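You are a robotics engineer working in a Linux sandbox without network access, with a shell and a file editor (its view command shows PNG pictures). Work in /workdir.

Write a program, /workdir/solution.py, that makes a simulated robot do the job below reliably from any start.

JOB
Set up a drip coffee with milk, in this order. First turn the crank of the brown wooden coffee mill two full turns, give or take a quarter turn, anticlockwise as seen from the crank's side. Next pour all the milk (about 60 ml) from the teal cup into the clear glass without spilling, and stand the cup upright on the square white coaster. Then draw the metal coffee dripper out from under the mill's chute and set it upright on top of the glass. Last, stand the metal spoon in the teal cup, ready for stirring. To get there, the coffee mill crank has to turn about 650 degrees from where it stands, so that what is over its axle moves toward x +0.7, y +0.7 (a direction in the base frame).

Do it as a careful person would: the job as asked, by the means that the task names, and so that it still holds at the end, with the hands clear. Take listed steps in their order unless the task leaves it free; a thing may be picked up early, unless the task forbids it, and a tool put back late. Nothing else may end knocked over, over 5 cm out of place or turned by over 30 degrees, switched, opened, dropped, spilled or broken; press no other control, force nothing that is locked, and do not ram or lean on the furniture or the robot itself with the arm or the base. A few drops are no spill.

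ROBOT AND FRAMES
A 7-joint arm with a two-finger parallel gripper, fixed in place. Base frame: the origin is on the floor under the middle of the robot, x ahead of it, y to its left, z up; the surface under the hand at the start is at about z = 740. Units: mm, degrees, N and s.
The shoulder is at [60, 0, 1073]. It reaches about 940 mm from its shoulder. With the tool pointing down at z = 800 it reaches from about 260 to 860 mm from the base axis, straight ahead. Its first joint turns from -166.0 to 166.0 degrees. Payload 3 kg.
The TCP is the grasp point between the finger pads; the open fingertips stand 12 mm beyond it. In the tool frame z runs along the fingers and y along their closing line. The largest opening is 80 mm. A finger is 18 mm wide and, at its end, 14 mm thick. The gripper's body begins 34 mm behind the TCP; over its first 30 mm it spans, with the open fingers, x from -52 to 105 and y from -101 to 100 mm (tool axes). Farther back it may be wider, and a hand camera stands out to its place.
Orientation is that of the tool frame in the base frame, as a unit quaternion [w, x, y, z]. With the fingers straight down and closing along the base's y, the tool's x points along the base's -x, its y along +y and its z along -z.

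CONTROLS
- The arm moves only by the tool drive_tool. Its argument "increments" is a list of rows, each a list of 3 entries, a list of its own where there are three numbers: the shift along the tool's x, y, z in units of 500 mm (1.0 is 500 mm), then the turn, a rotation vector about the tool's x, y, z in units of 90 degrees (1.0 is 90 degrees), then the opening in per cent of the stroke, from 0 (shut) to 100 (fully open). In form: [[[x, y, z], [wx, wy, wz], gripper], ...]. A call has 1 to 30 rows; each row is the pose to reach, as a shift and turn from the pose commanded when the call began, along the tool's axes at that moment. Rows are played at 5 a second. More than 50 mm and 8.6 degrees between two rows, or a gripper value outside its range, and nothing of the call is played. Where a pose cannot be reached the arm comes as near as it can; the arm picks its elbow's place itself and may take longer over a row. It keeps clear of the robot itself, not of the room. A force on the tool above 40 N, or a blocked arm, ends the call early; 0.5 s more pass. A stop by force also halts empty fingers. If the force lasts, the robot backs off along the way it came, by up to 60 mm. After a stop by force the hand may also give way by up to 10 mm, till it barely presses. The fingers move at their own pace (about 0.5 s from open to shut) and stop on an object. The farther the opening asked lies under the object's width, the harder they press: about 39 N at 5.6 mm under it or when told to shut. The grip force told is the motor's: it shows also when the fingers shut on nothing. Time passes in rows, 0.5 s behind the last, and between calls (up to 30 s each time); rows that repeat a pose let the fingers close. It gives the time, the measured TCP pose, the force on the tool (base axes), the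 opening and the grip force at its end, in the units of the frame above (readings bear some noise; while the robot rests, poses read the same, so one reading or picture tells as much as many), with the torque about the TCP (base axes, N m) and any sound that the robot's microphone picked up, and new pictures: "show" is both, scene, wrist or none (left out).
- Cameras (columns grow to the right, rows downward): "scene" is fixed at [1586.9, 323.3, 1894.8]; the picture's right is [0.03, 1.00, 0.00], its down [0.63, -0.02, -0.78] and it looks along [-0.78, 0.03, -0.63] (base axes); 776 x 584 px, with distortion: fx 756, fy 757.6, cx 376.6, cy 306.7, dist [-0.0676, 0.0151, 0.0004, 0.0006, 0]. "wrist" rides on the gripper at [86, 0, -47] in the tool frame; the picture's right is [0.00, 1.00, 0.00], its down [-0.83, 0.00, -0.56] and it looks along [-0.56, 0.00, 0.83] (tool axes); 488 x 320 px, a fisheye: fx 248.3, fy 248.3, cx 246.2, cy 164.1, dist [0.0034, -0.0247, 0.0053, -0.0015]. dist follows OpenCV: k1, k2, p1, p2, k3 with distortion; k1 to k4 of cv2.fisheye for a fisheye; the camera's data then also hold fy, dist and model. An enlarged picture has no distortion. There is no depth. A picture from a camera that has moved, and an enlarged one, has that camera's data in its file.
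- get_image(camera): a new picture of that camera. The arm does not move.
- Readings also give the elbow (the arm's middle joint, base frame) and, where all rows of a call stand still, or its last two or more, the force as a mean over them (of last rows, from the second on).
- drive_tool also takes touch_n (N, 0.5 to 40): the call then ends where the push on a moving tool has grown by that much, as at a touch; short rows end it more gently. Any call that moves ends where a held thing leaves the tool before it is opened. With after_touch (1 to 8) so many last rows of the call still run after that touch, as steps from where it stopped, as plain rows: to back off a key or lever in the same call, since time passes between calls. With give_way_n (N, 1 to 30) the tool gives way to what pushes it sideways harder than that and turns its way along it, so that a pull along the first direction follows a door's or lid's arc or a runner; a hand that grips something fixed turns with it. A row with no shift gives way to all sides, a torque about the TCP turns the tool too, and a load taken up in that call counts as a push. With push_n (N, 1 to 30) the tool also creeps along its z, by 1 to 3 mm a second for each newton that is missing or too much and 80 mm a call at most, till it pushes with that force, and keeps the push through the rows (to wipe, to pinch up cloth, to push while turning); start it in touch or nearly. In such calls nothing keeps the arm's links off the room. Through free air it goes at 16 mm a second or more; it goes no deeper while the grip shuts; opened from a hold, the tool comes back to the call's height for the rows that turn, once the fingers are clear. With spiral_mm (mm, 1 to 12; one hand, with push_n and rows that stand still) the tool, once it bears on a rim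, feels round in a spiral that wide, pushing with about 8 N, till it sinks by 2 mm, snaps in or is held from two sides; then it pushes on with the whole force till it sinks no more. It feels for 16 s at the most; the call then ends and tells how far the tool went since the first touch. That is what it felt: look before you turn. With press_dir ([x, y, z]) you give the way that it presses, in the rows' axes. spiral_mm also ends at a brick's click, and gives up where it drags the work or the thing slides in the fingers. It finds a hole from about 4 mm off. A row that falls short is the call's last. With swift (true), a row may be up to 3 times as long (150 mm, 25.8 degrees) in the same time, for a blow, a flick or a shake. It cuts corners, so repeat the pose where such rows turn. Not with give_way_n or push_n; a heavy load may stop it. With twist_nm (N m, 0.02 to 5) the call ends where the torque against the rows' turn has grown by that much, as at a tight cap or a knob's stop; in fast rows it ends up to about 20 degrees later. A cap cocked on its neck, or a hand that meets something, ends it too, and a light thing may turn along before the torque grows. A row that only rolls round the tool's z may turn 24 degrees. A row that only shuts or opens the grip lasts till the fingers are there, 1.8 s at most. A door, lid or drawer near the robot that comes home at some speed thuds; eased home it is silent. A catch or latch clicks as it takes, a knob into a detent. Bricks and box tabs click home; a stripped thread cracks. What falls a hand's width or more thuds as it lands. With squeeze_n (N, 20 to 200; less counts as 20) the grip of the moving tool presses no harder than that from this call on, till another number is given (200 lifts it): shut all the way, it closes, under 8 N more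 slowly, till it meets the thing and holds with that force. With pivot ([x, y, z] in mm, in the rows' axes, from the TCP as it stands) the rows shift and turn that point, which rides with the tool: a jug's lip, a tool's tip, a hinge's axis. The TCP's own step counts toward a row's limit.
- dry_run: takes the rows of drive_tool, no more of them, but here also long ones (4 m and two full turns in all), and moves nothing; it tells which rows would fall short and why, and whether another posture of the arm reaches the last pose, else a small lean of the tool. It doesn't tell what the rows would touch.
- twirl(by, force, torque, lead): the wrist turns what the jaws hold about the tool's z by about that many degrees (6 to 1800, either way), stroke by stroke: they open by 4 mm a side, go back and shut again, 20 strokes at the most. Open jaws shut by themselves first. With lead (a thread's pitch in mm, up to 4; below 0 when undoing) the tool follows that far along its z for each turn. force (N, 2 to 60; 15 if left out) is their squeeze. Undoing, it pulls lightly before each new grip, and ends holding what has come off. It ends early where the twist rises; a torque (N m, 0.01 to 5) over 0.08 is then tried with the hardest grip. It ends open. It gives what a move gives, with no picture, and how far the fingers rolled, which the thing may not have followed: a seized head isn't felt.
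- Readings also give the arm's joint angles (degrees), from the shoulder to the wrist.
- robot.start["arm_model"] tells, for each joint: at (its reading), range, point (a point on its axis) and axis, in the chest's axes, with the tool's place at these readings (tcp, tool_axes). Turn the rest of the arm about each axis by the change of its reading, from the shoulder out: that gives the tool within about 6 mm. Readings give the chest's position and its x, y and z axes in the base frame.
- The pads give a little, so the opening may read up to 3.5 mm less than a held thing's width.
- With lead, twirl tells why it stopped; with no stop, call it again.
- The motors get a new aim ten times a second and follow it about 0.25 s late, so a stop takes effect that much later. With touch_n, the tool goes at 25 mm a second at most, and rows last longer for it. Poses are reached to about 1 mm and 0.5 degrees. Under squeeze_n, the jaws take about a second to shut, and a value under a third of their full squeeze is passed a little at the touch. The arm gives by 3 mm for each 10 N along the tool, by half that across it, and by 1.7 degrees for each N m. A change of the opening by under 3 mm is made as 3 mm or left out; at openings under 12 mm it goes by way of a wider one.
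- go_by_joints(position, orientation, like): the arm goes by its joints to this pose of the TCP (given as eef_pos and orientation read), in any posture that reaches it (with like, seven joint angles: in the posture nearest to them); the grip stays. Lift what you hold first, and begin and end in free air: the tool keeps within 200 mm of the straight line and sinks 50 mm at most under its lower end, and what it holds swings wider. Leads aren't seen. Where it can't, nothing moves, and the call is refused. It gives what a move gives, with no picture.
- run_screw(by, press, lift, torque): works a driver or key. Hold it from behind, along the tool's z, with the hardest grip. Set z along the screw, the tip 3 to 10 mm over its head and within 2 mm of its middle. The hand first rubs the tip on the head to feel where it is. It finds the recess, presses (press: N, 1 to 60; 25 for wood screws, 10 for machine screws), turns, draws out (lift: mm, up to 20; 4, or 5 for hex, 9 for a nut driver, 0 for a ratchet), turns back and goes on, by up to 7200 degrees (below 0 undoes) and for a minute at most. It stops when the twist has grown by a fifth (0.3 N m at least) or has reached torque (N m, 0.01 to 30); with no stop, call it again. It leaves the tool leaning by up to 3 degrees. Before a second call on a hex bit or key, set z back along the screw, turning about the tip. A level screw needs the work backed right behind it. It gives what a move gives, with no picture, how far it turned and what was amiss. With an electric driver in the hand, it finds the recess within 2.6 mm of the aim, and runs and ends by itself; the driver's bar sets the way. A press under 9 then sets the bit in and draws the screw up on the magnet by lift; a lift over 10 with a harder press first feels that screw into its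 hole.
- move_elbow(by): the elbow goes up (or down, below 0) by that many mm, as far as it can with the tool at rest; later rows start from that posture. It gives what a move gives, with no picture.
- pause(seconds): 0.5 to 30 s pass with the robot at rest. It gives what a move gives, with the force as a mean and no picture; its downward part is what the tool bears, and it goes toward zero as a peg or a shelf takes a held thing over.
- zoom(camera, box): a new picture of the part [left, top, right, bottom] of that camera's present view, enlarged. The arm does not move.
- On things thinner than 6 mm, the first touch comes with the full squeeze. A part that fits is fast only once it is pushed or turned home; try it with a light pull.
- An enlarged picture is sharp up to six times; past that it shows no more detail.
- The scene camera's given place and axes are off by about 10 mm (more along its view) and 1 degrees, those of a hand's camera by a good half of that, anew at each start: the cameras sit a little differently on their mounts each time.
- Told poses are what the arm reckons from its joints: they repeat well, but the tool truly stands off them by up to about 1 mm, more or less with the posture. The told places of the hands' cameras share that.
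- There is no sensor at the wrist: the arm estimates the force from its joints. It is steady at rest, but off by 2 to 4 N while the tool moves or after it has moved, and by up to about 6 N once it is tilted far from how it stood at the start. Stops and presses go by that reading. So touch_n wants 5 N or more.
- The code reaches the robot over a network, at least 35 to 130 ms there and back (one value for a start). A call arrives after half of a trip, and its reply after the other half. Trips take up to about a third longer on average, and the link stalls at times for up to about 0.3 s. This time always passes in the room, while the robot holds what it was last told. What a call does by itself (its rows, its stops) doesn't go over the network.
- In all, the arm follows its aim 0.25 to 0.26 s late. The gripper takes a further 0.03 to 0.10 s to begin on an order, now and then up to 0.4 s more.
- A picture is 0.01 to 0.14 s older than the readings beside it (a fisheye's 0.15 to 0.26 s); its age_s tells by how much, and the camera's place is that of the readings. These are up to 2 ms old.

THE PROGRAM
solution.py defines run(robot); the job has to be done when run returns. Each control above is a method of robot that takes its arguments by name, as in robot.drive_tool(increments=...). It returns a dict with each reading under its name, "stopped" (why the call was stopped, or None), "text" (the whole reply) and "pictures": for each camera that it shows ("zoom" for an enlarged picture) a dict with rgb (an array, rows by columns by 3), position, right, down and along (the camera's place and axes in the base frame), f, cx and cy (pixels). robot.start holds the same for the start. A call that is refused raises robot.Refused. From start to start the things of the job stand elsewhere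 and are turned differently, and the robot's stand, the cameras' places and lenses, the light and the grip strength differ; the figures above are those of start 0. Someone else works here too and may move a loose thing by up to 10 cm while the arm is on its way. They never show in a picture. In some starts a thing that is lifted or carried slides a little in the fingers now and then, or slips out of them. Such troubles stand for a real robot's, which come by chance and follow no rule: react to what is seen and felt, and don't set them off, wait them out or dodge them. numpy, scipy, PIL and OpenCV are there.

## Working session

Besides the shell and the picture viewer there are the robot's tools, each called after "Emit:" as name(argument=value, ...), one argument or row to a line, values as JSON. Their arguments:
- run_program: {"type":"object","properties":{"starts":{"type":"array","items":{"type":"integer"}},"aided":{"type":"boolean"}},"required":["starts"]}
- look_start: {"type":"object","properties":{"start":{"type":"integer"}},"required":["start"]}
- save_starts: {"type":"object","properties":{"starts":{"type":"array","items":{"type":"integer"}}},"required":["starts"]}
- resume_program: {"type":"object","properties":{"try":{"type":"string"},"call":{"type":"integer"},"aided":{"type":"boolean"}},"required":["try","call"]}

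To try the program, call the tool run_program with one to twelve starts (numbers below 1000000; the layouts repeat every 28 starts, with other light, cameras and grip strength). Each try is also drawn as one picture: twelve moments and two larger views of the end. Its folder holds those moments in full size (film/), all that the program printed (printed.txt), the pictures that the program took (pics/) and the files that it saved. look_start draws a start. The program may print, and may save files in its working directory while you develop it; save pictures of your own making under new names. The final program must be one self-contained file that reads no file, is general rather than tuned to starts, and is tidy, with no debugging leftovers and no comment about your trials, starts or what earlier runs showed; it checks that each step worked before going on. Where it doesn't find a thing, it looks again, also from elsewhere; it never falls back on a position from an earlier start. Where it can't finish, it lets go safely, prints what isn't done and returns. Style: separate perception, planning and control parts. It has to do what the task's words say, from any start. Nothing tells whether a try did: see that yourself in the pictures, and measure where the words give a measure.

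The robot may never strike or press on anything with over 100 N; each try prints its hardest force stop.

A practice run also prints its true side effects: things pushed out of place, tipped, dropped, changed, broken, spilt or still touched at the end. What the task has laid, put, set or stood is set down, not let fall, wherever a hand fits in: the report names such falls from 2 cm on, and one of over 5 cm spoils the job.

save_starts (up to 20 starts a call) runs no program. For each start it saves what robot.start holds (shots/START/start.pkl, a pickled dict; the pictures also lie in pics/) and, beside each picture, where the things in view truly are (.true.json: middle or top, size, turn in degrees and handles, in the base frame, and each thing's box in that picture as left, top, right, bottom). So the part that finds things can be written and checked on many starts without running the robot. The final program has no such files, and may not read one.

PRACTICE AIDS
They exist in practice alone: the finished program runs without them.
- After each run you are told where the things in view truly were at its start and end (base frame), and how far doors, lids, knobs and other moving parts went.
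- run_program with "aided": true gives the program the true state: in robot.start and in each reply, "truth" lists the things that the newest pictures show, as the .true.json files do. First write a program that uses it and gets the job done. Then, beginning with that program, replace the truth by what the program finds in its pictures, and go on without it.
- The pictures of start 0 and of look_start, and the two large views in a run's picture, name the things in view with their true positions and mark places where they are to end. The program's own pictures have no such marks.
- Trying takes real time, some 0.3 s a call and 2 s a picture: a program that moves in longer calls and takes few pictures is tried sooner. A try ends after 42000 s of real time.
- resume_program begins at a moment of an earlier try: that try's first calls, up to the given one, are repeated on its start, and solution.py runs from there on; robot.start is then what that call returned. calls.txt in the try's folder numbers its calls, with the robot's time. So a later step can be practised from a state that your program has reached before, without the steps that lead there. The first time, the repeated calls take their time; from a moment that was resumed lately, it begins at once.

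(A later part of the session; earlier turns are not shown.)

```bash
cd /workdir && cat src/c_plan.py
```

```text
# ======================================================================================
# Planning
# ======================================================================================

HOVER = TABLE + 390     # height from which the arm may change its posture freely
OVER = 22.0             # height over its place from which a thing is set down
OPEN, KNOB_OPENING, SPOON_OPENING = 80.0, 36.0, 32.0
WIDTH = {'cup': 68, 'dripper': 62, 'spoon': 10}

FINGER_BALLS = 12

# The knob is fixed to the crank and the mill is loose, so the hand either rolls along with the
# knob (pinch) or lets it turn between the fingers.  Rolls are about the axle, at the stroke's
# start and end; the lean is toward the mill.  They keep the hand and its camera off the mill.
Stroke = namedtuple('Stroke', 'start end rolls lean pinch')
STROKES = [Stroke(0, 45, (72, 27), 25, True), Stroke(45, 70, (68, 43), 32, True),
           Stroke(70, 90, (63, 43), 32, True), Stroke(90, 110, (60, 40), 32, True),
           Stroke(110, 185, (48, 54), 34, False), Stroke(185, 230, (60, 15), 28, True),
           Stroke(230, 295, (75, 10), 22, True), Stroke(295, 360, (50, 50), 20, False)]

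Route = namedtuple('Route', 'cost grip pose joints legs side grasp')


def balls(xs, ys, zs, radius):
    return np.array([(x, y, z, radius) for x in xs for y in ys for z in zs], float)


def moved(pose, spheres):
    """Balls given in the frame of a pose, or of each of many poses, in the outer frame."""
    centres = carry(pose, spheres[:, :3])
    return np.concatenate([centres, np.broadcast_to(spheres[:, 3:], centres.shape[:-1] + (1,))], -1)


def hand_balls(opening):
    """The hand and wrist as balls (x, y, z, radius) in the tool frame."""
    pad = np.array([-1, 1]) * opening / 2
    out = np.array([-1, 1])
    return np.vstack([
        balls([-5, 5], np.r_[pad + 4 * out, pad + 10 * out], [8], 4), balls([0], pad + 9 * out, [-4], 9),
        balls([0], pad + 14 * out, [-21], 13),
        balls([0], np.linspace(-79, 79, 7), [-58, -80], 22), balls([-12, 12], np.linspace(-93, 93, 9), [-44], 8),
        balls([-48], [-16, 0, 16], [-43, -79], 4), balls([-41], [-9, 9], [-61], 11),
        balls([96], [-12, 12], [-43], 3), balls([109], [-12, 12], [-62], 3), balls([77], [-12, 12], [-57], 3),
        balls([93], [0], [-59], 15), balls([68], [0], [-70], 10), balls([45], [0], [-80], 10),
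        balls([0], [0], [-125, -155], 46), balls([0], [-55, 55], [-126], 34), balls([0], [0], [-207], 56)])


def thing_balls(name):
    """A thing that is carried, as balls in its own frame."""
    if name == 'spoon':
        return np.vstack([balls(np.linspace(-75, 25, 6), [0], [5], 5), balls([45, 67], [-9, 9], [6], 7),
                          balls([75], [0], [6], 5)])
    rings = []
    for drum in SOLIDS[name]:
        for share in (0.03, 0.35, 0.66, 0.97) if drum.top > 10 else (0.5,):
            radius = drum.bottom_radius + share * (drum.top_radius - drum.bottom_radius)
            centres = heading(np.arange(0, 360, 30)) * (radius - 2) + Z * share * drum.top
            rings.append(np.c_[centres, np.full(12, 2)])
    return np.vstack(rings)


class Kinematics:
    """The arm's geometry, for many postures at a time."""

    def __init__(self, start):
        model = start['arm_model']
        axes, origin = np.array(start['chest axes']).T, np.array(start['chest position'])
        self.rest, self.limits = np.array(model['at']), np.array(model['range'])
        self.points = np.array(model['point']) @ axes.T + origin
        self.axes = unit(np.array(model['axis']) @ axes.T)
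        self.skews = [np.cross(np.eye(3), axis) for axis in self.axes]
        self.tcp = axes @ model['tcp'] + origin
        self.tool_axes = Rotation.from_matrix(axes @ np.array(model['tool_axes']).T).as_matrix()
        self.shoulder = self.points[0]

    def forward(self, joints):
        """Place and axes of the tool, and each joint's place and axis."""
        axes, offset = np.tile(np.eye(3), (len(joints), 1, 1)), np.zeros((len(joints), 3))
        places, directions = [], []
        for j, skew in enumerate(self.skews):
            places.append(axes @ self.points[j] + offset)
            directions.append(axes @ self.axes[j])
            angle = np.radians(joints[:, j] - self.rest[j])[:, None, None]
            axes = axes @ (np.eye(3) + np.sin(angle) * skew + (1 - np.cos(angle)) * (skew @ skew))
            offset = places[-1] - axes @ self.points[j]
        return axes @ self.tcp + offset, axes @ self.tool_axes, np.stack(places, 1), np.stack(directions, 1)

    def follow(self, poses, joints, rounds=4, relax=0):
        """Least joint motion toward the poses, as the arm moves; relaxing also shuns joint limits."""
        middle, half = self.limits.mean(1), np.diff(self.limits)[:, 0] / 2
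        for i in range(relax + rounds):
            tcp, axes, places, directions = self.forward(joints)
            error = np.c_[(poses[:, :3, 3] - tcp) / 400,
                          Rotation.from_matrix(poses[:, :3, :3] @ np.swapaxes(axes, 1, 2)).as_rotvec()]
            slope = np.concatenate([np.cross(directions, tcp[:, None] - places) / 400, directions], 2)
            slope_t = np.swapaxes(slope, 1, 2)
            ease = np.zeros((len(joints), 7, 1))
            if i < relax:
                ease[..., 0] = -0.3 * ((joints - middle) / half) ** 5
                ease[:, 2, 0] -= 0.15 * np.radians(joints[:, 2])
            change = ease + slope @ np.linalg.solve(slope_t @ slope + 3e-4 * np.eye(6), error[..., None] - slope_t @ ease)
            change = np.degrees(change[..., 0])
            joints = np.clip(joints + change / np.maximum(1, np.abs(change).max(1, keepdims=True) / 25), *self.limits.T)
        return joints, 400 * np.linalg.norm(error, axis=1), places

    def strain(self, joints):
        """Cost of postures near a joint's limit, near full stretch or bent over backward."""
        room = np.minimum(joints - self.limits[:, 0], self.limits[:, 1] - joints)
        near = np.maximum(0, 1 - room / [45, 20, 60, 12, 20, 20, 20])
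        awkward = np.maximum(0, np.c_[50 - joints[:, 3], -40 - joints[:, 1], np.abs(joints[:, 2]) - 60]) / 12
        return 5 * (near ** 2).sum(1) + (awkward ** 2).sum(1)

    def postures(self, pose):
        """A few unlike postures that reach the pose."""
        seeds = np.array([[bearing(pose[:3, 3] - self.shoulder) + side, 15, -side, 115, forearm, 75, wrist]
                          for side in (-25, 25) for forearm in (-120, 0, 120) for wrist in (-160, -45, 70)])
        joints, error, _ = self.follow(np.tile(pose, (len(seeds), 1, 1)), seeds, rounds=6, relax=24)
        found = []
        for i in np.argsort(self.strain(joints) + np.abs(joints[:, 2]) / 100):
            if error[i] < 1 and all(np.abs(joints[i] - other).max() > 40 for other in found):
                found.append(joints[i])
        return found[:3]


class Planner:
    """Chooses grips and ways by trying many, leg by leg, against the arm's reach and the room."""

    def __init__(self, kinematics, scene):
        self.kinematics, self.scene = kinematics, scene

    def outward(self, point):
        return bearing(point - self.kinematics.shoulder)

    def crowding(self, spheres, without):
        """Cost of coming near anything, for n ways with their balls at (n, m, 4)."""
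        spheres = spheres.astype(np.float32)
        centres, radii = spheres[..., :3], spheres[..., 3]
        gaps = [(centres[..., 2] - TABLE - radii).min(1)]
        for name, pose in self.scene.at.items():
            if name not in without:
                local = carry(inverse(pose).astype(np.float32), centres)
                gaps.append(np.min([(distance_to(solid, local) - radii).min(1) for solid in SOLIDS[name]], 0))
        gaps = np.array(gaps)
        cost = (4 * np.maximum(0, 1 - gaps / 20) ** 2 + 20 * np.maximum(0, 1 - gaps / 4) ** 2).sum(0)
        loose = (self.scene.clutter.distance(centres) - radii).min(1)
        return cost + 6 * np.clip(1 - loose / 30, 0, 3) ** 2 + np.where(gaps.min(0) < -1, np.inf, 0)

    def extend(self, routes, ways, opening=OPEN, held=None, without=(), side=False, keep=16):
        """Add a leg to each route in every way that ways(route) yields, and keep the best.

        A side leg is a way out from the route's present pose, which the route does not go on from.
        """
        options = [(route, list(way), penalty) for route in routes for way, penalty in ways(route)]
        if not options:
            return []
        paths = resample(np.array([[route.pose] + way for route, way, _ in options]), 35, 12)
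        joints = np.array([route.joints for route, _, _ in options])
        costs = np.array([route.cost + penalty for route, _, penalty in options], float)
        strain, limbs = np.zeros(len(options)), []
        for poses in np.swapaxes(paths, 0, 1):
            after, error, places = self.kinematics.follow(poses, joints)
            stride = np.abs(after - joints).max(1)
            costs += np.where(error > 2, np.inf, stride / 150 + np.maximum(0, stride - 20) / 4)
            joints, strain = after, np.maximum(strain, self.kinematics.strain(after))
            limbs.append(places[:, 5, None] + (places[:, 3] - places[:, 5])[:, None] * np.linspace(0, 1, 5)[:, None])
        limbs = np.concatenate(limbs, 1)
        costs += strain
        hand = hand_balls(opening)
        load = thing_balls(held) if held else np.zeros((0, 4))
        grips = np.array([route.grip for route, _, _ in options])
        for chunk in np.array_split(np.flatnonzero(np.isfinite(costs)), len(options) // 64 + 1):
            if len(chunk):
                spheres = np.concatenate([moved(paths[chunk], hand), moved(paths[chunk] @ inverse(grips[chunk])[:, None], load)], 2)
                spheres = spheres.reshape(len(chunk), -1, 4)
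                arm = np.concatenate([limbs[chunk], np.full(limbs[chunk].shape[:2] + (1,), 62)], 2)
                costs[chunk] += self.crowding(np.concatenate([spheres, arm], 1), tuple(without) + (held,))
                costs[chunk] += self.cramping(np.concatenate([spheres, arm[:, ::5]], 1))
        best = {}
        for i in np.argsort(costs):
            if not np.isfinite(costs[i]) or len(best) == keep:
                break
            route, way, _ = options[i]
            if side:
                route = route._replace(cost=costs[i], side=(way, joints[i]))
            else:
                route = route._replace(cost=costs[i], pose=way[-1], joints=joints[i], legs=route.legs + [way])
            best.setdefault((route.pose.round(1).tobytes(), tuple(np.round(route.joints[[2, 4, 6]] / 90))), route)
        return list(best.values())

    def cramping(self, spheres):
        """Cost of coming near the arm's own column."""
        offset = spheres[..., :3] - self.kinematics.shoulder
        offset[..., 2] = np.maximum(offset[..., 2] - 30, 0)
        gap = (np.linalg.norm(offset, axis=-1) - spheres[..., 3]).min(1) - 90
        return 10 * np.maximum(0, 1 - gap / 40) ** 2

    # ---- legs that all things share --------------------------------------------------

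    @staticmethod
    def first(routes, purpose):
        if not routes:
            raise Trouble(f'no clear way to {purpose}')
        return routes[0]

    def reach(self, name, grasps, back, opening):
        """Routes that begin at the grasps (pose of the thing, grip, penalty), each with its way in."""
        routes = [Route(penalty, grip, thing @ grip, joints, [], None, thing @ grip) for thing, grip, penalty in grasps
                  for joints in self.kinematics.postures(thing @ grip)]

        return self.extend(routes, lambda route: self.ways_up(route.pose @ shift(-back * Z)), opening,
                           without=[name], side=True, keep=24)

    @staticmethod
    def ways_up(low):
        """Ways between a low pose and the hovering height, straight or stepping aside first."""
        azimuth, pitch = aim(low)
        for swing, aside in ((0, 0), (-40, 0), (40, 0), (-35, 70), (35, -70), (-60, 140), (60, -140)):
            beside = shift(aside * heading(azimuth + 90)) @ low
            swung = shift(beside[:3, 3]) @ turn(Z, swing) @ shift(-beside[:3, 3]) @ beside
            for steeper in {0, np.clip(pitch, 60, 120) - pitch}:
                above = shift(Z * max(0, HOVER - low[2, 3])) @ swung @ turn(Y, -steeper)
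                yield [low, swung if aside else low, above], abs(swing) / 80 + abs(aside) / 70

    def sweep(self, start, end):
        """Cost of going from one posture to another by the joints."""
        tcp, axes, _, _ = self.kinematics.forward(np.linspace(start, end, 20))
        poses = np.tile(np.eye(4), (20, 1, 1))
        poses[:, :3, :3], poses[:, :3, 3] = axes, tcp
        spheres = moved(poses, hand_balls(OPEN)).reshape(1, -1, 4)
        return (self.crowding(spheres, ()) + self.cramping(spheres))[0]

    def viewpoint(self, target, distance, swing, elevation):
        """High pose and posture with the wrist camera looking at a target, as steeply as the arm can."""
        azimuth = self.outward(target) + swing
        for slope in range(elevation, 30, -6):
            sight = heading(azimuth) * np.cos(np.radians(slope)) - Z * np.sin(np.radians(slope))
            for far in range(distance, distance + 300, 20):
                pose = tool_pose(target - far * sight, azimuth + 180, 180 - slope - CAMERA_TILT) @ shift(-CAMERA_PLACE)
                if pose[2, 3] > HOVER - 60:
                    break
            for joints in self.kinematics.postures(pose)[:1]:
                if self.kinematics.strain(joints[None])[0] + self.sweep(joints, joints) < 1.5:
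                    return pose, joints
        raise Trouble('there is no place to look from')

    def take_round(self, name):
        """Take the cup or the dripper from the side and above, just under its rim."""
        spot, top = self.scene.at[name][:3, 3], SOLIDS[name][0].top
        grasps = [(standing(spot, self.outward(spot) + swing), tool_pose([-short, 0, top - 15], 0, pitch),
                   abs(swing) / 100 + penalty)
                  for swing in range(-100, 101, 20) for pitch, short, penalty in ((52, 3, 0), (40, 6, 1), (66, 0, 0.5))]
        return self.reach(name, grasps, 75, OPEN)

    def lift(self, routes, name, height=25):
        return self.extend(routes, lambda route: [([shift(Z * height) @ route.pose], 0)], WIDTH[name],
                           without=[name], keep=20)

    @staticmethod
    def transfers(route, goals, lifts):
        """Ways for the held thing from where it is to each goal (pose, penalty): up, across, down."""
        thing = route.pose @ inverse(route.grip)
        for goal, penalty in goals:
            for lift in lifts:
                height = max(thing[2, 3], goal[2, 3], TABLE + lift)
                way = [shift(Z * (height - end[2, 3])) @ end for end in (thing, goal)] + [goal]
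                yield [pose @ route.grip for pose in way], penalty + lift / 100

    @staticmethod
    def facing(route, point, azimuth):
        """Upright pose of the held thing at the point, with the fingers toward the azimuth."""
        return standing(point, azimuth - aim(route.grip)[0])

    def bring(self, routes, name, spot, heights):
        """To just short of a spot, from where the wrist camera sees it past the held thing."""
        def ways(route):
            goals = [(self.facing(route, spot - 110 * heading(azimuth) + Z * height, azimuth), height / 100)
                     for azimuth in self.outward(spot) + np.arange(-150, 151, 25) for height in heights]
            return self.transfers(route, goals, (0, 125, 235))
        return self.extend(routes, ways, WIDTH[name], name, keep=70)

    def set_down(self, routes, name, spot, on):
        """Legs: to just over the spot; then down onto it and away with the empty hand."""
        def ways(route):
            goals = [(self.facing(route, spot + OVER * Z, aim(route.pose)[0] + swing), abs(swing) / 100)
                     for swing in (0, -25, 25)]
            return self.transfers(route, goals, (0,))
        return self.leave(self.extend(routes, ways, WIDTH[name], name), name, OPEN, on)

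    def leave(self, routes, name, opening, *others, sink=OVER, keep=16):
        def ways(route):
            down = shift(-sink * Z) @ route.pose
            yield [down, shift(15 * Z) @ down @ shift(-50 * Z)], 0
        return self.extend(routes, ways, opening, without=[name, *others], keep=keep)

    def foresee(self, routes, name, sequel):
        """Of routes that put a thing aside, the one after which the sequel goes best."""
        now, tried, rated = self.scene.at[name], [], []
        for route in routes:
            place = route.legs[-1][0] @ inverse(route.grip)
            marks = carry(place, np.outer([-60, 60], X) if name == 'spoon' else np.zeros((1, 3)))
            if any(np.abs(marks - other).max() < 20 for other in tried):
                continue
            if len(tried) == 14 or (rated and route.cost + 5 > min(other.cost for other in rated)):
                break
            tried.append(marks)
            self.scene.at[name] = place
            rated += [route._replace(cost=route.cost + after.cost) for after in sequel()[:1]]
        self.scene.at[name] = now
        return sorted(rated, key=lambda route: route.cost)

    # ---- the crank -----------------------------------------------------------------

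    def strokes(self, start, end):
        """Poses of each stroke from one crank angle to another, and whether it pinches the knob."""
        mill = self.scene.at['mill']
        while start < end:
            stroke = next(stroke for stroke in STROKES if stroke.start <= start % 360 < stroke.end)
            offset = start - start % 360
            stop = min(end, offset + stroke.end)
            poses = []
            for angle in np.linspace(start, stop, int((stop - start) / 5) + 2):
                roll = np.interp(angle - offset, [stroke.start, stroke.end], stroke.rolls)
                knob = carry(crank_pose(np.eye(4), angle), np.array([KNOB.low[0] + 10, 0, CRANK_RADIUS]))
                poses.append(mill @ shift(knob) @ turn(X, roll) @ tool_pose([0, 0, 0], 0, 90 - stroke.lean) @ shift(-Z))
            yield poses, stroke.pinch, stop
            start = stop

    def off_knob(self, pose):
        """The pose drawn back square to the axle."""
        axle = self.scene.at['mill'][:3, 0]
        return shift(-70 * unit(pose[:3, 2] - axle * (axle @ pose[:3, 2]))) @ pose

    def take_knob(self, angle):
        """Routes onto the knob, from postures that can also make a whole turn."""
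        poses = [pose for stroke, _, _ in self.strokes(angle, angle + 360) for pose in (stroke[0], stroke[-1])]
        routes = [Route(0, np.eye(4), poses[0], joints, [], None, poses[0]) for joints in self.kinematics.postures(poses[0])]
        routes = self.extend(routes, lambda route: self.ways_up(self.off_knob(route.pose)), KNOB_OPENING,
                             without=['crank', 'mill'], side=True)
        return self.extend(routes, lambda route: [(poses, 0)], KNOB_OPENING, without=['crank', 'mill'])

    # ---- the cup -------------------------------------------------------------------

    def bring_cup_to_glass(self, routes):
        return self.bring(routes, 'cup', self.scene.at['glass'][:3, 3], (30, 115))

    def tip_cup(self, routes):
        """To the brink with the lip over the glass, and on about the lip till the cup is empty."""
        mouth = self.scene.top('glass')
        taper = np.degrees(np.arctan2(CUP.top_radius - CUP.bottom_radius, CUP.top))

        def tipped(route, azimuth, tilt):
            height = max(12, 8 + 28 * np.tan(np.radians(90 - taper - tilt)))
            spin = turn(Z, aim(route.pose)[0] - aim(route.grip)[0] - azimuth)
            return (standing(mouth, azimuth) @ shift([-8, 0, height]) @ turn(Y, tilt)
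                    @ shift([-CUP.top_radius, 0, -CUP.top]) @ spin @ route.grip)

        def ways(route):
            for aside in (0, -18, 18, -36, 36):
                azimuth = aim(route.pose)[0] + aside
                yield [tipped(route, azimuth, tilt) for tilt in (40, 50, 60, 70, 80, 92, 105)], abs(aside) / 40
        return self.extend(routes, ways, WIDTH['cup'], 'cup')

    # ---- the dripper ---------------------------------------------------------------

    def sheltered(self):
        """Whether the dripper stands under the mill's head."""
        local = carry(inverse(self.scene.at['mill']), self.scene.at['dripper'][:3, 3])
        return distance_to(MILL_HEAD, local * [1, 1, 0] + Z * MILL_HEAD.low[2]) < DRIPPER.top_radius + 10

    def take_sheltered_dripper(self):
        """With level fingers from the mill's front: the camera passes the head, the hand the flange."""
        spot, inward = self.scene.at['dripper'][:3, 3], bearing(self.scene.at['mill'][:3, 1])
        grasps = [(standing(spot, inward + swing), tool_pose([-short, 0, DRIPPER.top - low], 0, pitch), (short - 8) / 2)
                  for swing in range(-30, 31, 10) for pitch, short, low in ((5, 9, 5), (5, 14, 7), (5, 19, 7))]
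        return self.reach('dripper', grasps, 50, OPEN)

    def draw_out(self, routes):
        """Legs: off the mill's base; out from under the head to over bare table; down and away."""
        mill = self.scene.at['mill']
        spots = carry(mill, np.array([(x, y, 0) for x in range(-150, 181, 30) for y in (-120, -100, -75, -50, -25)], float))
        spots = spots[distance_to(MILL_BASE, carry(inverse(mill), spots)) > FLANGE.top_radius + 4]
        footing = self.scene.footing(spots)

        def ways(route):
            thing = route.pose @ inverse(route.grip)
            for spot, room in zip(spots[footing > 22], footing[footing > 22]):
                for swing in (0, -20, 20, -40, 40):
                    goal = self.facing(route, spot + OVER * Z, aim(route.pose)[0] + swing)
                    way = [shift(-15 * mill[:3, 1]) @ thing, goal]
                    yield [pose @ route.grip for pose in way], max(0, 50 - room) / 8 + apart(goal, self.scene.at['glass'])[0] / 80
        raised = self.extend(routes, lambda route: [([shift(10 * Z - 3 * mill[:3, 1]) @ route.pose], 0)],
                             WIDTH['dripper'], without=['dripper'], keep=8)
        routes = self.leave(self.extend(raised, ways, WIDTH['dripper'], 'dripper', keep=120), 'dripper', OPEN, keep=120)
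        return self.foresee(routes, 'dripper', lambda: self.cap_glass(self.lift(self.take_round('dripper'), 'dripper')))

    def cap_glass(self, routes):
        mouth = self.scene.top('glass')
        return self.set_down(self.bring(routes, 'dripper', mouth, (30,)), 'dripper', mouth, 'glass')

    # ---- the spoon -----------------------------------------------------------------

    @staticmethod
    def spoon_grip(along, azimuth, pitch):
        """The fingertips end just over the table."""
        return tool_pose([along, 0, 2 + 12 * np.sin(np.radians(pitch)) + 9 * abs(np.cos(np.radians(pitch)))], azimuth, pitch)

    def take_spoon_by_end(self):
        """The fingers point toward the bowl, so that they still point down when the bowl does."""
        grasps = [(self.scene.at['spoon'], self.spoon_grip(along, azimuth, pitch), abs(along + 56) / 10 + penalty)
                  for along in (-66, -56, -46) for azimuth, pitch, penalty in ((0, 52, 0), (0, 64, 0.5), (0, 76, 1.5), (0, 88, 2.5), (180, 105, 3), (180, 92, 3))]
        return self.reach('spoon', grasps, 70, SPOON_OPENING)

    def take_spoon_anyhow(self):
        grasps = [(self.scene.at['spoon'], self.spoon_grip(along, azimuth, pitch), abs(along) / 100)
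                  for along in (-66, -40, -15, 15) for azimuth in (0, 180) for pitch in (52, 70, 90)]
        return self.reach('spoon', grasps, 70, SPOON_OPENING)

    def park_spoon(self, routes):
        """Legs: to over bare table where the hand has room to take the handle's end; down and away."""
        middle = self.scene.at['spoon'][:3, 3]
        places = np.array([standing([middle[0] + x, middle[1] + y, TABLE], azimuth) for x in range(-300, 301, 25)
                           for y in range(-300, 301, 25) for azimuth in range(0, 360, 20)])
        places = places[self.scene.footing(carry(places, np.outer(np.linspace(-70, 70, 6), X))).min(1) > 20]
        grip = shift(OVER * Z) @ self.spoon_grip(-56, 0, 52)
        spheres = np.vstack([moved(self.spoon_grip(-56, 0, 52), hand_balls(SPOON_OPENING)[FINGER_BALLS:]),
                             moved(grip, hand_balls(SPOON_OPENING)), thing_balls('spoon') + [0, 0, OVER, 10]])
        spheres = moved(places, spheres)
        length, angle = apart(places, self.scene.at['spoon'])
        costs = self.crowding(spheres, ['spoon']) + self.cramping(spheres) + length / 300 + angle / 300
        goals = []
        for i in np.argsort(costs):
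            if len(goals) == 40 or not np.isfinite(costs[i]):
                break
            place = shift(OVER * Z) @ places[i]
            if all(length > 45 or angle > 30 for length, angle in (apart(place, other) for other, _ in goals)):
                goals.append((place, (costs[i] - costs.min()) / 2))
        routes = self.extend(routes[:10], lambda route: self.transfers(route, goals, (0, 185)), WIDTH['spoon'], 'spoon', keep=150)
        return self.foresee(self.leave(routes, 'spoon', SPOON_OPENING, keep=150), 'spoon',
                            lambda: self.stand_spoon(self.bring_spoon(self.lift(self.take_spoon_by_end(), 'spoon'))))

    def bring_spoon(self, routes):
        """Still level, to high over the cup, which the wrist camera then sees."""
        def ways(route):
            goals = [(standing(self.scene.top('cup') + 130 * Z - 15 * heading(azimuth), azimuth), 0)
                     for azimuth in self.outward(self.scene.top('cup')) + np.arange(-165, 166, 30)]
            return self.transfers(route, goals, (0,))
        return self.extend(routes, ways, WIDTH['spoon'], 'spoon', keep=24)

    def stand_spoon(self, routes):
        """Legs: bowl down, just over the cup; then into it and away with the empty hand."""
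        def ways(route):
            azimuth = bearing((route.pose @ inverse(route.grip))[:3, 0])
            for swing in (0, -25, 25):
                goal = (standing(self.scene.top('cup') + OVER * Z, azimuth + swing) @ shift(4 * X) @ turn(Y, 77)
                        @ shift([-BOWL.high[0], 0, -5]))
                yield [goal @ route.grip], abs(swing) / 100
        routes = self.extend(routes, ways, WIDTH['spoon'], 'spoon')
        return self.leave(routes, 'spoon', SPOON_OPENING, sink=CUP.top + OVER - 4)
```

```bash
cd /workdir && cat src/d_control.py; cat dev/aided.py dev/truthscene.py dev/mk_aided.sh
```

```text
# ======================================================================================
# Control
# ======================================================================================

class Arm:
    """The robot's controls in terms of poses."""

    def __init__(self, robot):
        self.robot = robot
        self.read(robot.start)
        self.goal, self.opening = self.pose, OPEN

    def read(self, reply):
        self.pose = shift(reply['eef_pos'])
        self.pose[:3, :3] = Rotation.from_quat(np.roll(reply['orientation'], -1)).as_matrix()
        self.joints, self.width = np.array(reply['joint angles']), reply['width']
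        return reply

    def drive(self, poses, **options):
        """Play the poses as rows; tells why the arm stopped early, if it did."""
        for chunk in np.array_split(poses, (len(poses) + 21) // 22):
            rows = [[(row[:3, 3] / 500).tolist(), (Rotation.from_matrix(row[:3, :3]).as_rotvec(degrees=True) / 90).tolist(),
                     100 * self.opening / OPEN] for row in inverse(self.goal) @ chunk]
            reply = self.read(self.robot.drive_tool(increments=rows, **options))
            length, angle = apart(self.pose, chunk[-1])
            if reply['stopped'] or length > 12 or angle > 5:
                self.goal = self.pose
                return reply['stopped'] or 'the arm fell short'
            self.goal = chunk[-1]
        return None

    def move(self, way, step=35, step_angle=7, smooth=False, **options):
        """Along the way, halting briefly at its corners unless it is smooth."""
        poses = []
        for start, end in zip([self.goal, *way], way):
            if max(apart(start, end)) > 0.05:
                poses += list(resample(np.array([[start, end]]), step, step_angle)[0]) + ([] if smooth else [end])
        stop = self.drive(np.array(poses), **options) if poses else None
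        if stop:
            raise Trouble(stop)

    def feel(self, pose, step):
        """Toward the pose; tells whether the tool touched something on the way."""
        stop = self.drive(resample(np.array([[self.goal, pose]]), step, 7)[0], touch_n=6)
        if stop and 'left' in stop:
            raise Trouble(stop)
        return stop is not None

    def jaws(self, opening, squeeze=200):
        self.opening = opening
        self.drive(np.array([self.goal, self.goal]), squeeze_n=squeeze)

    def go_by_joints(self, pose, joints):
        quaternion = np.roll(Rotation.from_matrix(pose[:3, :3]).as_quat(), 1)
        reply = self.read(self.robot.go_by_joints(position=pose[:3, 3].tolist(), orientation=quaternion.tolist(),
                                                  like=joints.tolist()))
        self.goal = self.pose if reply['stopped'] else pose
        if reply['stopped']:
            raise Trouble(reply['stopped'])

    def wait(self, seconds):
        self.read(self.robot.pause(seconds=seconds))


class Barista:
    """Does the steps of the job, looking before each move that needs it and checking after."""

    def __init__(self, robot):
        self.robot, self.arm, self.scene = robot, Arm(robot), Scene()
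        self.planner = Planner(Kinematics(robot.start), self.scene)
        self.held, self.grip = None, np.eye(4)
        self.crank_start = self.crank_angle = None
        self.poured = False

    # ---- getting about ---------------------------------------------------------------

    def here(self):
        return [Route(0, self.grip, self.arm.goal, self.arm.joints, [], None, None)]

    def rise(self):
        """Empty-handed up to the hovering height."""
        if self.arm.goal[2, 3] < HOVER - 65:
            routes = self.planner.extend(self.here(), lambda route: self.planner.ways_up(route.pose), self.arm.opening)
            self.arm.move(routes[0].legs[0] if routes else [shift(Z * (HOVER - self.arm.goal[2, 3])) @ self.arm.goal])

    def hover(self, pose, joints):
        """To a high pose in the posture given, by way of a folded posture if the direct way is tight."""
        self.rise()
        kinematics = self.planner.kinematics
        if self.planner.sweep(self.arm.joints, joints) < 2:
            try:
                return self.arm.go_by_joints(pose, joints)
            except self.robot.Refused:
                pass
        for posture in (self.arm.joints, joints):
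            tcp = kinematics.forward(posture[None])[0][0]
            azimuth = self.planner.outward(tcp)
            folded = np.array([[azimuth, -15, 0, 120, 0, 70, np.clip(posture[6], -120, 60)]])
            tcp, axes, _, _ = kinematics.forward(folded)
            between = shift(tcp[0])
            between[:3, :3] = axes[0]
            self.arm.go_by_joints(between, folded[0])
        return self.arm.go_by_joints(pose, joints)

    # ---- looking ---------------------------------------------------------------------

    def picture(self, target=None, radius=0):
        """A wrist picture, enlarged on the ball round the target if there is one."""
        self.arm.wait(0.5)
        box = self.scene.window(self.robot.start['pictures']['wrist'], self.arm.pose, target, radius)
        if box is None:
            return self.scene.view(self.robot.get_image(camera='wrist'), 'wrist', self.arm.pose)
        return self.scene.view(self.robot.zoom(camera='wrist', box=box), 'zoom', self.arm.pose)

    def view_from(self, target, distance, swing, elevation, radius=None):
        self.hover(*self.planner.viewpoint(target, distance, swing, elevation))
        return self.picture() if radius is None else self.picture(target, radius)

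    def survey(self):
        camera = self.robot.start['pictures']['scene']
        eye, sight = np.array(camera['position']), np.array(camera['along'])
        middle = self.planner.outward(eye + sight * (TABLE + 50 - eye[2]) / sight[2])
        shoulder = self.planner.kinematics.shoulder * [1, 1, 0]
        views = []
        for aside, reach, swing, elevation in ((-36, 540, 20, 62), (-36, 500, -25, 82), (-12, 520, 30, 82), (-12, 560, -25, 62),
                                               (12, 560, 25, 62), (12, 520, -30, 82), (36, 500, 25, 82), (36, 540, -20, 62)):
            views.append(self.view_from(shoulder + reach * heading(middle + aside) + (TABLE + 50) * Z, 480, swing, elevation))
        self.scene.survey(views)

    def look_at_mill(self):
        target = carry(self.scene.at['mill'], np.array([-40, 0, 140.0]))
        views = [self.view_from(target, 340, swing, elevation, 140) for swing, elevation in ((-50, 62), (0, 80), (35, 58))]
        angle = self.scene.refind_mill(views)
        self.crank_angle = angle if self.crank_angle is None else self.crank_angle + wrap(angle - self.crank_angle)

    def look_for(self, *names):
        """Find things afresh, from high up."""
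        for name in names:
            target = self.scene.top(name)
            views = [self.view_from(target, 400, swing, elevation, 170) for swing, elevation in ((-25, 64), (25, 76))]
            if not self.scene.refind(name, views, 130):
                raise Trouble(f'the {name} is not to be seen')

    def glance(self, name):
        """Update a thing's place from where the hand is; tells how far it has moved."""
        before = self.scene.at[name]
        if not self.scene.refind(name, [self.picture(self.scene.top(name), 140)], 110):
            raise Trouble(f'the {name} is not where it was')
        return sum(apart(before, self.scene.at[name]))

    # ---- taking and setting down -------------------------------------------------------

    def take(self, name, routes, opening):
        """Go the best route's way in, aim again from close by, and close on the thing."""
        route = self.planner.first(routes, f'take the {name}')
        (before, beside, above), joints = route.side
        planned = self.scene.at[name]
        self.hover(above, joints)
        self.arm.jaws(opening)
        self.arm.move([beside, before])
        if self.glance(name) > 20:
            self.arm.move([beside, above])
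            raise Trouble(f'the {name} has been moved')
        grasp = self.scene.at[name] @ inverse(planned) @ route.grasp
        self.arm.move([self.scene.at[name] @ inverse(planned) @ before])
        if self.arm.feel(grasp, 5) and apart(self.arm.pose, grasp)[0] > 4:
            raise Trouble(f'the fingers met something short of the {name}')
        self.arm.jaws(0)
        if abs(self.arm.width - WIDTH[name]) > 7:
            raise Trouble(f'the fingers missed the {name}')
        self.held, self.grip = name, route.grip
        return route

    def go(self, routes, purpose, legs=1):
        """Carry the held thing along the first legs of the best route."""
        route = self.planner.first(routes, purpose)
        for leg in route.legs[:legs]:
            self.arm.move(leg, step=25, step_angle=6)
        return route

    def check_hold(self):
        """Measure how the held thing sits in the fingers."""
        if abs(self.arm.width - WIDTH[self.held]) > 9:
            raise Trouble(f'the {self.held} has slipped out')
        self.grip = self.scene.grip_on(self.held, self.picture(), self.grip)

    def put(self, way, opening):
        """Lower the held thing till it stands, let go and draw back."""
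        down, away = way
        near = shift(Z * min(12, self.arm.goal[2, 3] - down[2, 3])) @ down
        if not (self.arm.feel(near, 5) or self.arm.feel(shift(-8 * Z) @ down, 1.5)):
            raise Trouble(f'there is nothing under the {self.held}')
        if self.arm.pose[2, 3] - down[2, 3] > 18:
            raise Trouble(f'the {self.held} met something on its way down')
        self.scene.at[self.held] = self.scene.settled(self.held, self.arm.pose @ inverse(self.grip))
        self.arm.jaws(opening)
        self.held, self.grip = None, np.eye(4)
        self.arm.move([self.arm.goal @ inverse(down) @ away], step=15)

    # ---- the steps ---------------------------------------------------------------------

    def grind(self):
        self.look_at_mill()
        if self.crank_start is None:
            self.crank_start = self.crank_angle
        end = self.crank_start + CRANK_TURN
        (before, beside, above), joints = self.planner.first(self.planner.take_knob(self.crank_angle), 'take the knob').side
        self.hover(above, joints)
        self.arm.jaws(KNOB_OPENING)
        self.arm.move([beside, before])
        self.picture()
        for i, (poses, pinch, angle) in enumerate(self.planner.strokes(self.crank_angle, end)):
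            if i == 0 and self.arm.feel(poses[0], 5):
                raise Trouble('the fingers met something short of the knob')
            self.arm.move(poses[:1], smooth=True)
            self.arm.jaws(0 if pinch else 22.5, squeeze=20)
            if pinch and not 16 < self.arm.width < 23:
                raise Trouble('the fingers missed the knob')
            self.arm.move(poses[1:], smooth=True)
            self.crank_angle = angle
            self.arm.jaws(KNOB_OPENING)
        self.arm.move([self.planner.off_knob(self.arm.goal)])
        self.scene.at['crank'] = crank_pose(self.scene.at['mill'], self.crank_angle)
        self.look_at_mill()

    def pour(self):
        plan = self.planner
        self.look_for('glass', 'cup')
        self.take('cup', plan.tip_cup(plan.bring_cup_to_glass(plan.lift(plan.take_round('cup'), 'cup'))), OPEN)
        self.go(plan.tip_cup(plan.bring_cup_to_glass(plan.lift(self.here(), 'cup'))), 'bring the cup to the glass', 2)
        self.glance('glass')
        self.check_hold()
        upright = self.arm.goal
        way = plan.first(plan.tip_cup(self.here()), 'pour').legs[0]
        self.arm.move(way[:1], step=10, step_angle=4)
        self.arm.move(way[1:], step=10, step_angle=2, smooth=True)
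        self.arm.wait(3)
        self.picture()
        self.arm.move(way[-2::-1] + [upright], step=15, step_angle=5, smooth=True)
        self.check_hold()
        self.poured = True

    def stand_cup(self):
        plan = self.planner
        spot = self.scene.top('coaster')
        self.go(plan.set_down(plan.bring(self.here(), 'cup', spot, (30, 115)), 'cup', spot, 'coaster'), 'bring the cup to the coaster')
        self.glance('coaster')
        self.check_hold()
        self.put(self.go(plan.set_down(self.here(), 'cup', self.scene.top('coaster'), 'coaster'), 'set the cup down').legs[1], OPEN)
        self.look_for('cup')

    def cap_glass(self):
        plan = self.planner
        if plan.sheltered():
            self.take('dripper', plan.draw_out(plan.take_sheltered_dripper()), OPEN)
            self.put(self.go(plan.draw_out(self.here()), 'draw the dripper out', 2).legs[2], OPEN)
        self.take('dripper', plan.cap_glass(plan.lift(plan.take_round('dripper'), 'dripper')), OPEN)
        self.go(plan.cap_glass(plan.lift(self.here(), 'dripper')), 'bring the dripper to the glass', 2)
        self.glance('glass')
        self.check_hold()
        self.put(self.go(plan.set_down(self.here(), 'dripper', self.scene.top('glass'), 'glass'), 'set the dripper down').legs[1], OPEN)
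        self.look_for('dripper')

    def stand_spoon(self):
        plan = self.planner
        self.look_for('spoon')

        def direct():
            return plan.stand_spoon(plan.bring_spoon(plan.lift(plan.take_spoon_by_end(), 'spoon')))
        routes = direct()
        if not routes or routes[0].cost > 12:
            parking = plan.park_spoon(plan.lift(plan.take_spoon_anyhow(), 'spoon'))
            if parking and (not routes or parking[0].cost < routes[0].cost):
                self.take('spoon', parking, SPOON_OPENING)
                self.put(self.go(plan.park_spoon(plan.lift(self.here(), 'spoon')), 'put the spoon aside', 2).legs[2], SPOON_OPENING)
                routes = direct()
        self.take('spoon', routes, SPOON_OPENING)
        self.go(plan.stand_spoon(plan.bring_spoon(plan.lift(self.here(), 'spoon'))), 'bring the spoon to the cup', 2)
        self.glance('cup')
        self.check_hold()
        self.put(self.go(plan.stand_spoon(self.here()), 'stand the spoon in the cup').legs[1], SPOON_OPENING)
        self.look_for('cup')


CRANK_TURN = 685


import pickle, time
NAMES = {'cup': 'tooth mug', 'glass': 'glass', 'coaster': 'blank coaster', 'dripper': 'coffee dripper', 'spoon': 'spoon'}
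LOG = []
class Scene(TrueScene):
    T = {}
    def __init__(s): pass
    def window(s, camera, tool, target, radius):
        if target is None: return None
        L = carry(inverse(tool), target) - CAMERA_PLACE
        x, y, z = L[1], L @ [-.829, 0, -.559], L @ [-.559, 0, .829]
        r = np.hypot(x, y) + 1e-9; t = np.arctan2(r, z); c = np.array([camera['cx'], camera['cy']]) + camera['f'] * t * np.array([x, y]) / r
        h = camera['f'] * np.arctan(radius / np.linalg.norm(L))
        if h > 140: return None
        c = np.clip(c, h, [487 - h, 319 - h])
        return [int(c[0] - h), int(c[1] - h), int(c[0] + h), int(c[1] + h)]
    def view(s, reply, key, tool):
        for t in reply['truth']: s.T[t['name']] = t
        LOG.append(dict(pic=reply['pictures'][key], tool=tool, truth=dict(s.T), fresh=[t['name'] for t in reply['truth']], held=B.held, grip=B.grip, opening=B.arm.width, step=STEP[0], at=dict(getattr(s, 'at', {}))))
        return tool
    def survey(s, views): pass
    def refind_mill(s, views):
        c = s.T['coffee mill crank']; ax = np.array(c['axis'])
        if 'coffee mill' in s.T and np.abs(wrap(s.T['coffee mill']['yaw'] - bearing(-ax))) < 2: yaw = s.T['coffee mill']['yaw']
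        else: yaw = bearing(-ax)
        m = standing(c['pivot'], yaw) @ shift([70, 5, -142]); m[2, 3] = TABLE
        s.at['mill'] = m; s.at['crank'] = crank_pose(m, c['now']); print('mill', m[:3, 3].round(1), yaw, c['now'])
        return c['now']
    def refind(s, name, views, r):
        t = s.T[NAMES[name]]; P = true_pose(t, name)
        if name == 'spoon':
            if apart(P, s.at[name])[1] > 90: P = P @ turn(Z, 180)
        else: P = standing(P[:3, 3], bearing(s.at[name][:3, 0]))
        print('   refind', name, P[:3, 3], 'moved', np.round(apart(P, s.at[name]), 1), 'tilt', t.get('tilt'))
        s.at[name] = P; return True
    def grip_on(s, name, tool, grip):
        t = s.T[NAMES[name]]; P = tool @ inverse(grip); mid = carry(P, Z * {'cup': 50, 'dripper': 30, 'spoon': 5}[name])
        print('   in hand', name, 'off', (np.array(t['centre']) - mid).round(1), 'tilt', t.get('tilt'), 'w', B.arm.width)
        return grip
    def settled(s, name, P): return standing(P[:3, 3], bearing(P[:3, 0]))
_drive = Arm.drive
def drive(self, poses, **o):
    r = _drive(self, poses, **o)
    if r: print('   STOP', r, self.pose[:3, 3], 'wanted', poses[-1][:3, 3].round(1), self.joints.round())
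    return r
Arm.drive = drive
_first = Planner.first
def first(routes, purpose):
    r = _first(routes, purpose)
    if hasattr(r, 'cost'): print(' plan', purpose, 'cost %.1f' % r.cost, 'aim', np.round(aim(r.pose)), r.joints.round())
    return r
Planner.first = staticmethod(first)
STEP = ['']
def run(robot):
    global B
    np.set_printoptions(suppress=True, linewidth=200)
    B = Barista(robot)
    for t in robot.start['truth']: Scene.T[t['name']] = t
    TrueScene.__init__(B.scene, Scene.T)
    try:
        for step in STEPS:
            STEP[0] = step; print('==', step); getattr(B, step)()
    except Trouble as e: print('TROUBLE', e)
    finally: pickle.dump(LOG, open('log.pkl', 'wb'))
def true_pose(t, name):
    c = np.array(t['centre'], float); z = t['foot_top_z'][0]
    return standing([c[0], c[1], z], t['yaw'])
NAMES = {'cup': 'tooth mug', 'glass': 'glass', 'coaster': 'blank coaster', 'dripper': 'coffee dripper', 'spoon': 'spoon'}
class ModelClutter:
    def __init__(s, mill):
        s.inv = inverse(mill).astype(np.float32)
        s.S = [((-310,45),Drum(118,192,101,101)),((0,0),Box((-228,33,160),(-213,58,225))),((0,0),Box((-340,-125,116),(-280,-45,196))),((-241,-24),Drum(0,120,14,14)),
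               ((-70,115),Drum(0,80,42,42)),((-70,214),Drum(0,80,42,42)),((0,0),Box((58,85,0),(96,330,32))),((0,0),Box((185,270,0),(275,450,14))),((0,0),Box((215,285,0),(245,315,290))),((0,0),Box((210,300,200),(250,440,290))),((0,0),Box((220,370,290),(240,440,460))),
               ((0,0),Box((480,-105,0),(810,155,100))),((600,25),Drum(100,180,95,95)),((0,0),Box((575,-115,150),(625,165,175)))]
    def distance(s, P):
        L = carry(s.inv, P)
        return np.min([distance_to(so, L - np.float32([c[0], c[1], 0])) for c, so in s.S], 0)
class TrueScene:
    def __init__(s, T):
        s.at = {n: true_pose(T[m], n) for n, m in NAMES.items()}
        s.at['mill'] = s.at['dripper'] @ shift([0, 15, -12]); s.at['crank'] = crank_pose(s.at['mill'], 70)
        s.clutter = ModelClutter(s.at['mill'])
    def top(s, name):
        so = SOLIDS[name][0]
        return carry(s.at[name], Z * (so.top if isinstance(so, Drum) else so.high[2]))
    def footing(s, P):
        L = carry(inverse(s.at['mill']), P.reshape(-1, 3)); d = np.minimum(L[:, 1] + 155, L[:, 0] + 125)
        return np.minimum(d, s.clutter.distance(P.reshape(-1, 3) + 5 * Z)).reshape(P.shape[:-1])
cd /workdir; (cat src/a_head.py src/c_plan.py src/d_control.py dev/truthscene.py dev/aided.py; echo "STEPS='$1'.split()") > solution.py; python -c "import ast;ast.parse(open('solution.py').read())"
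```

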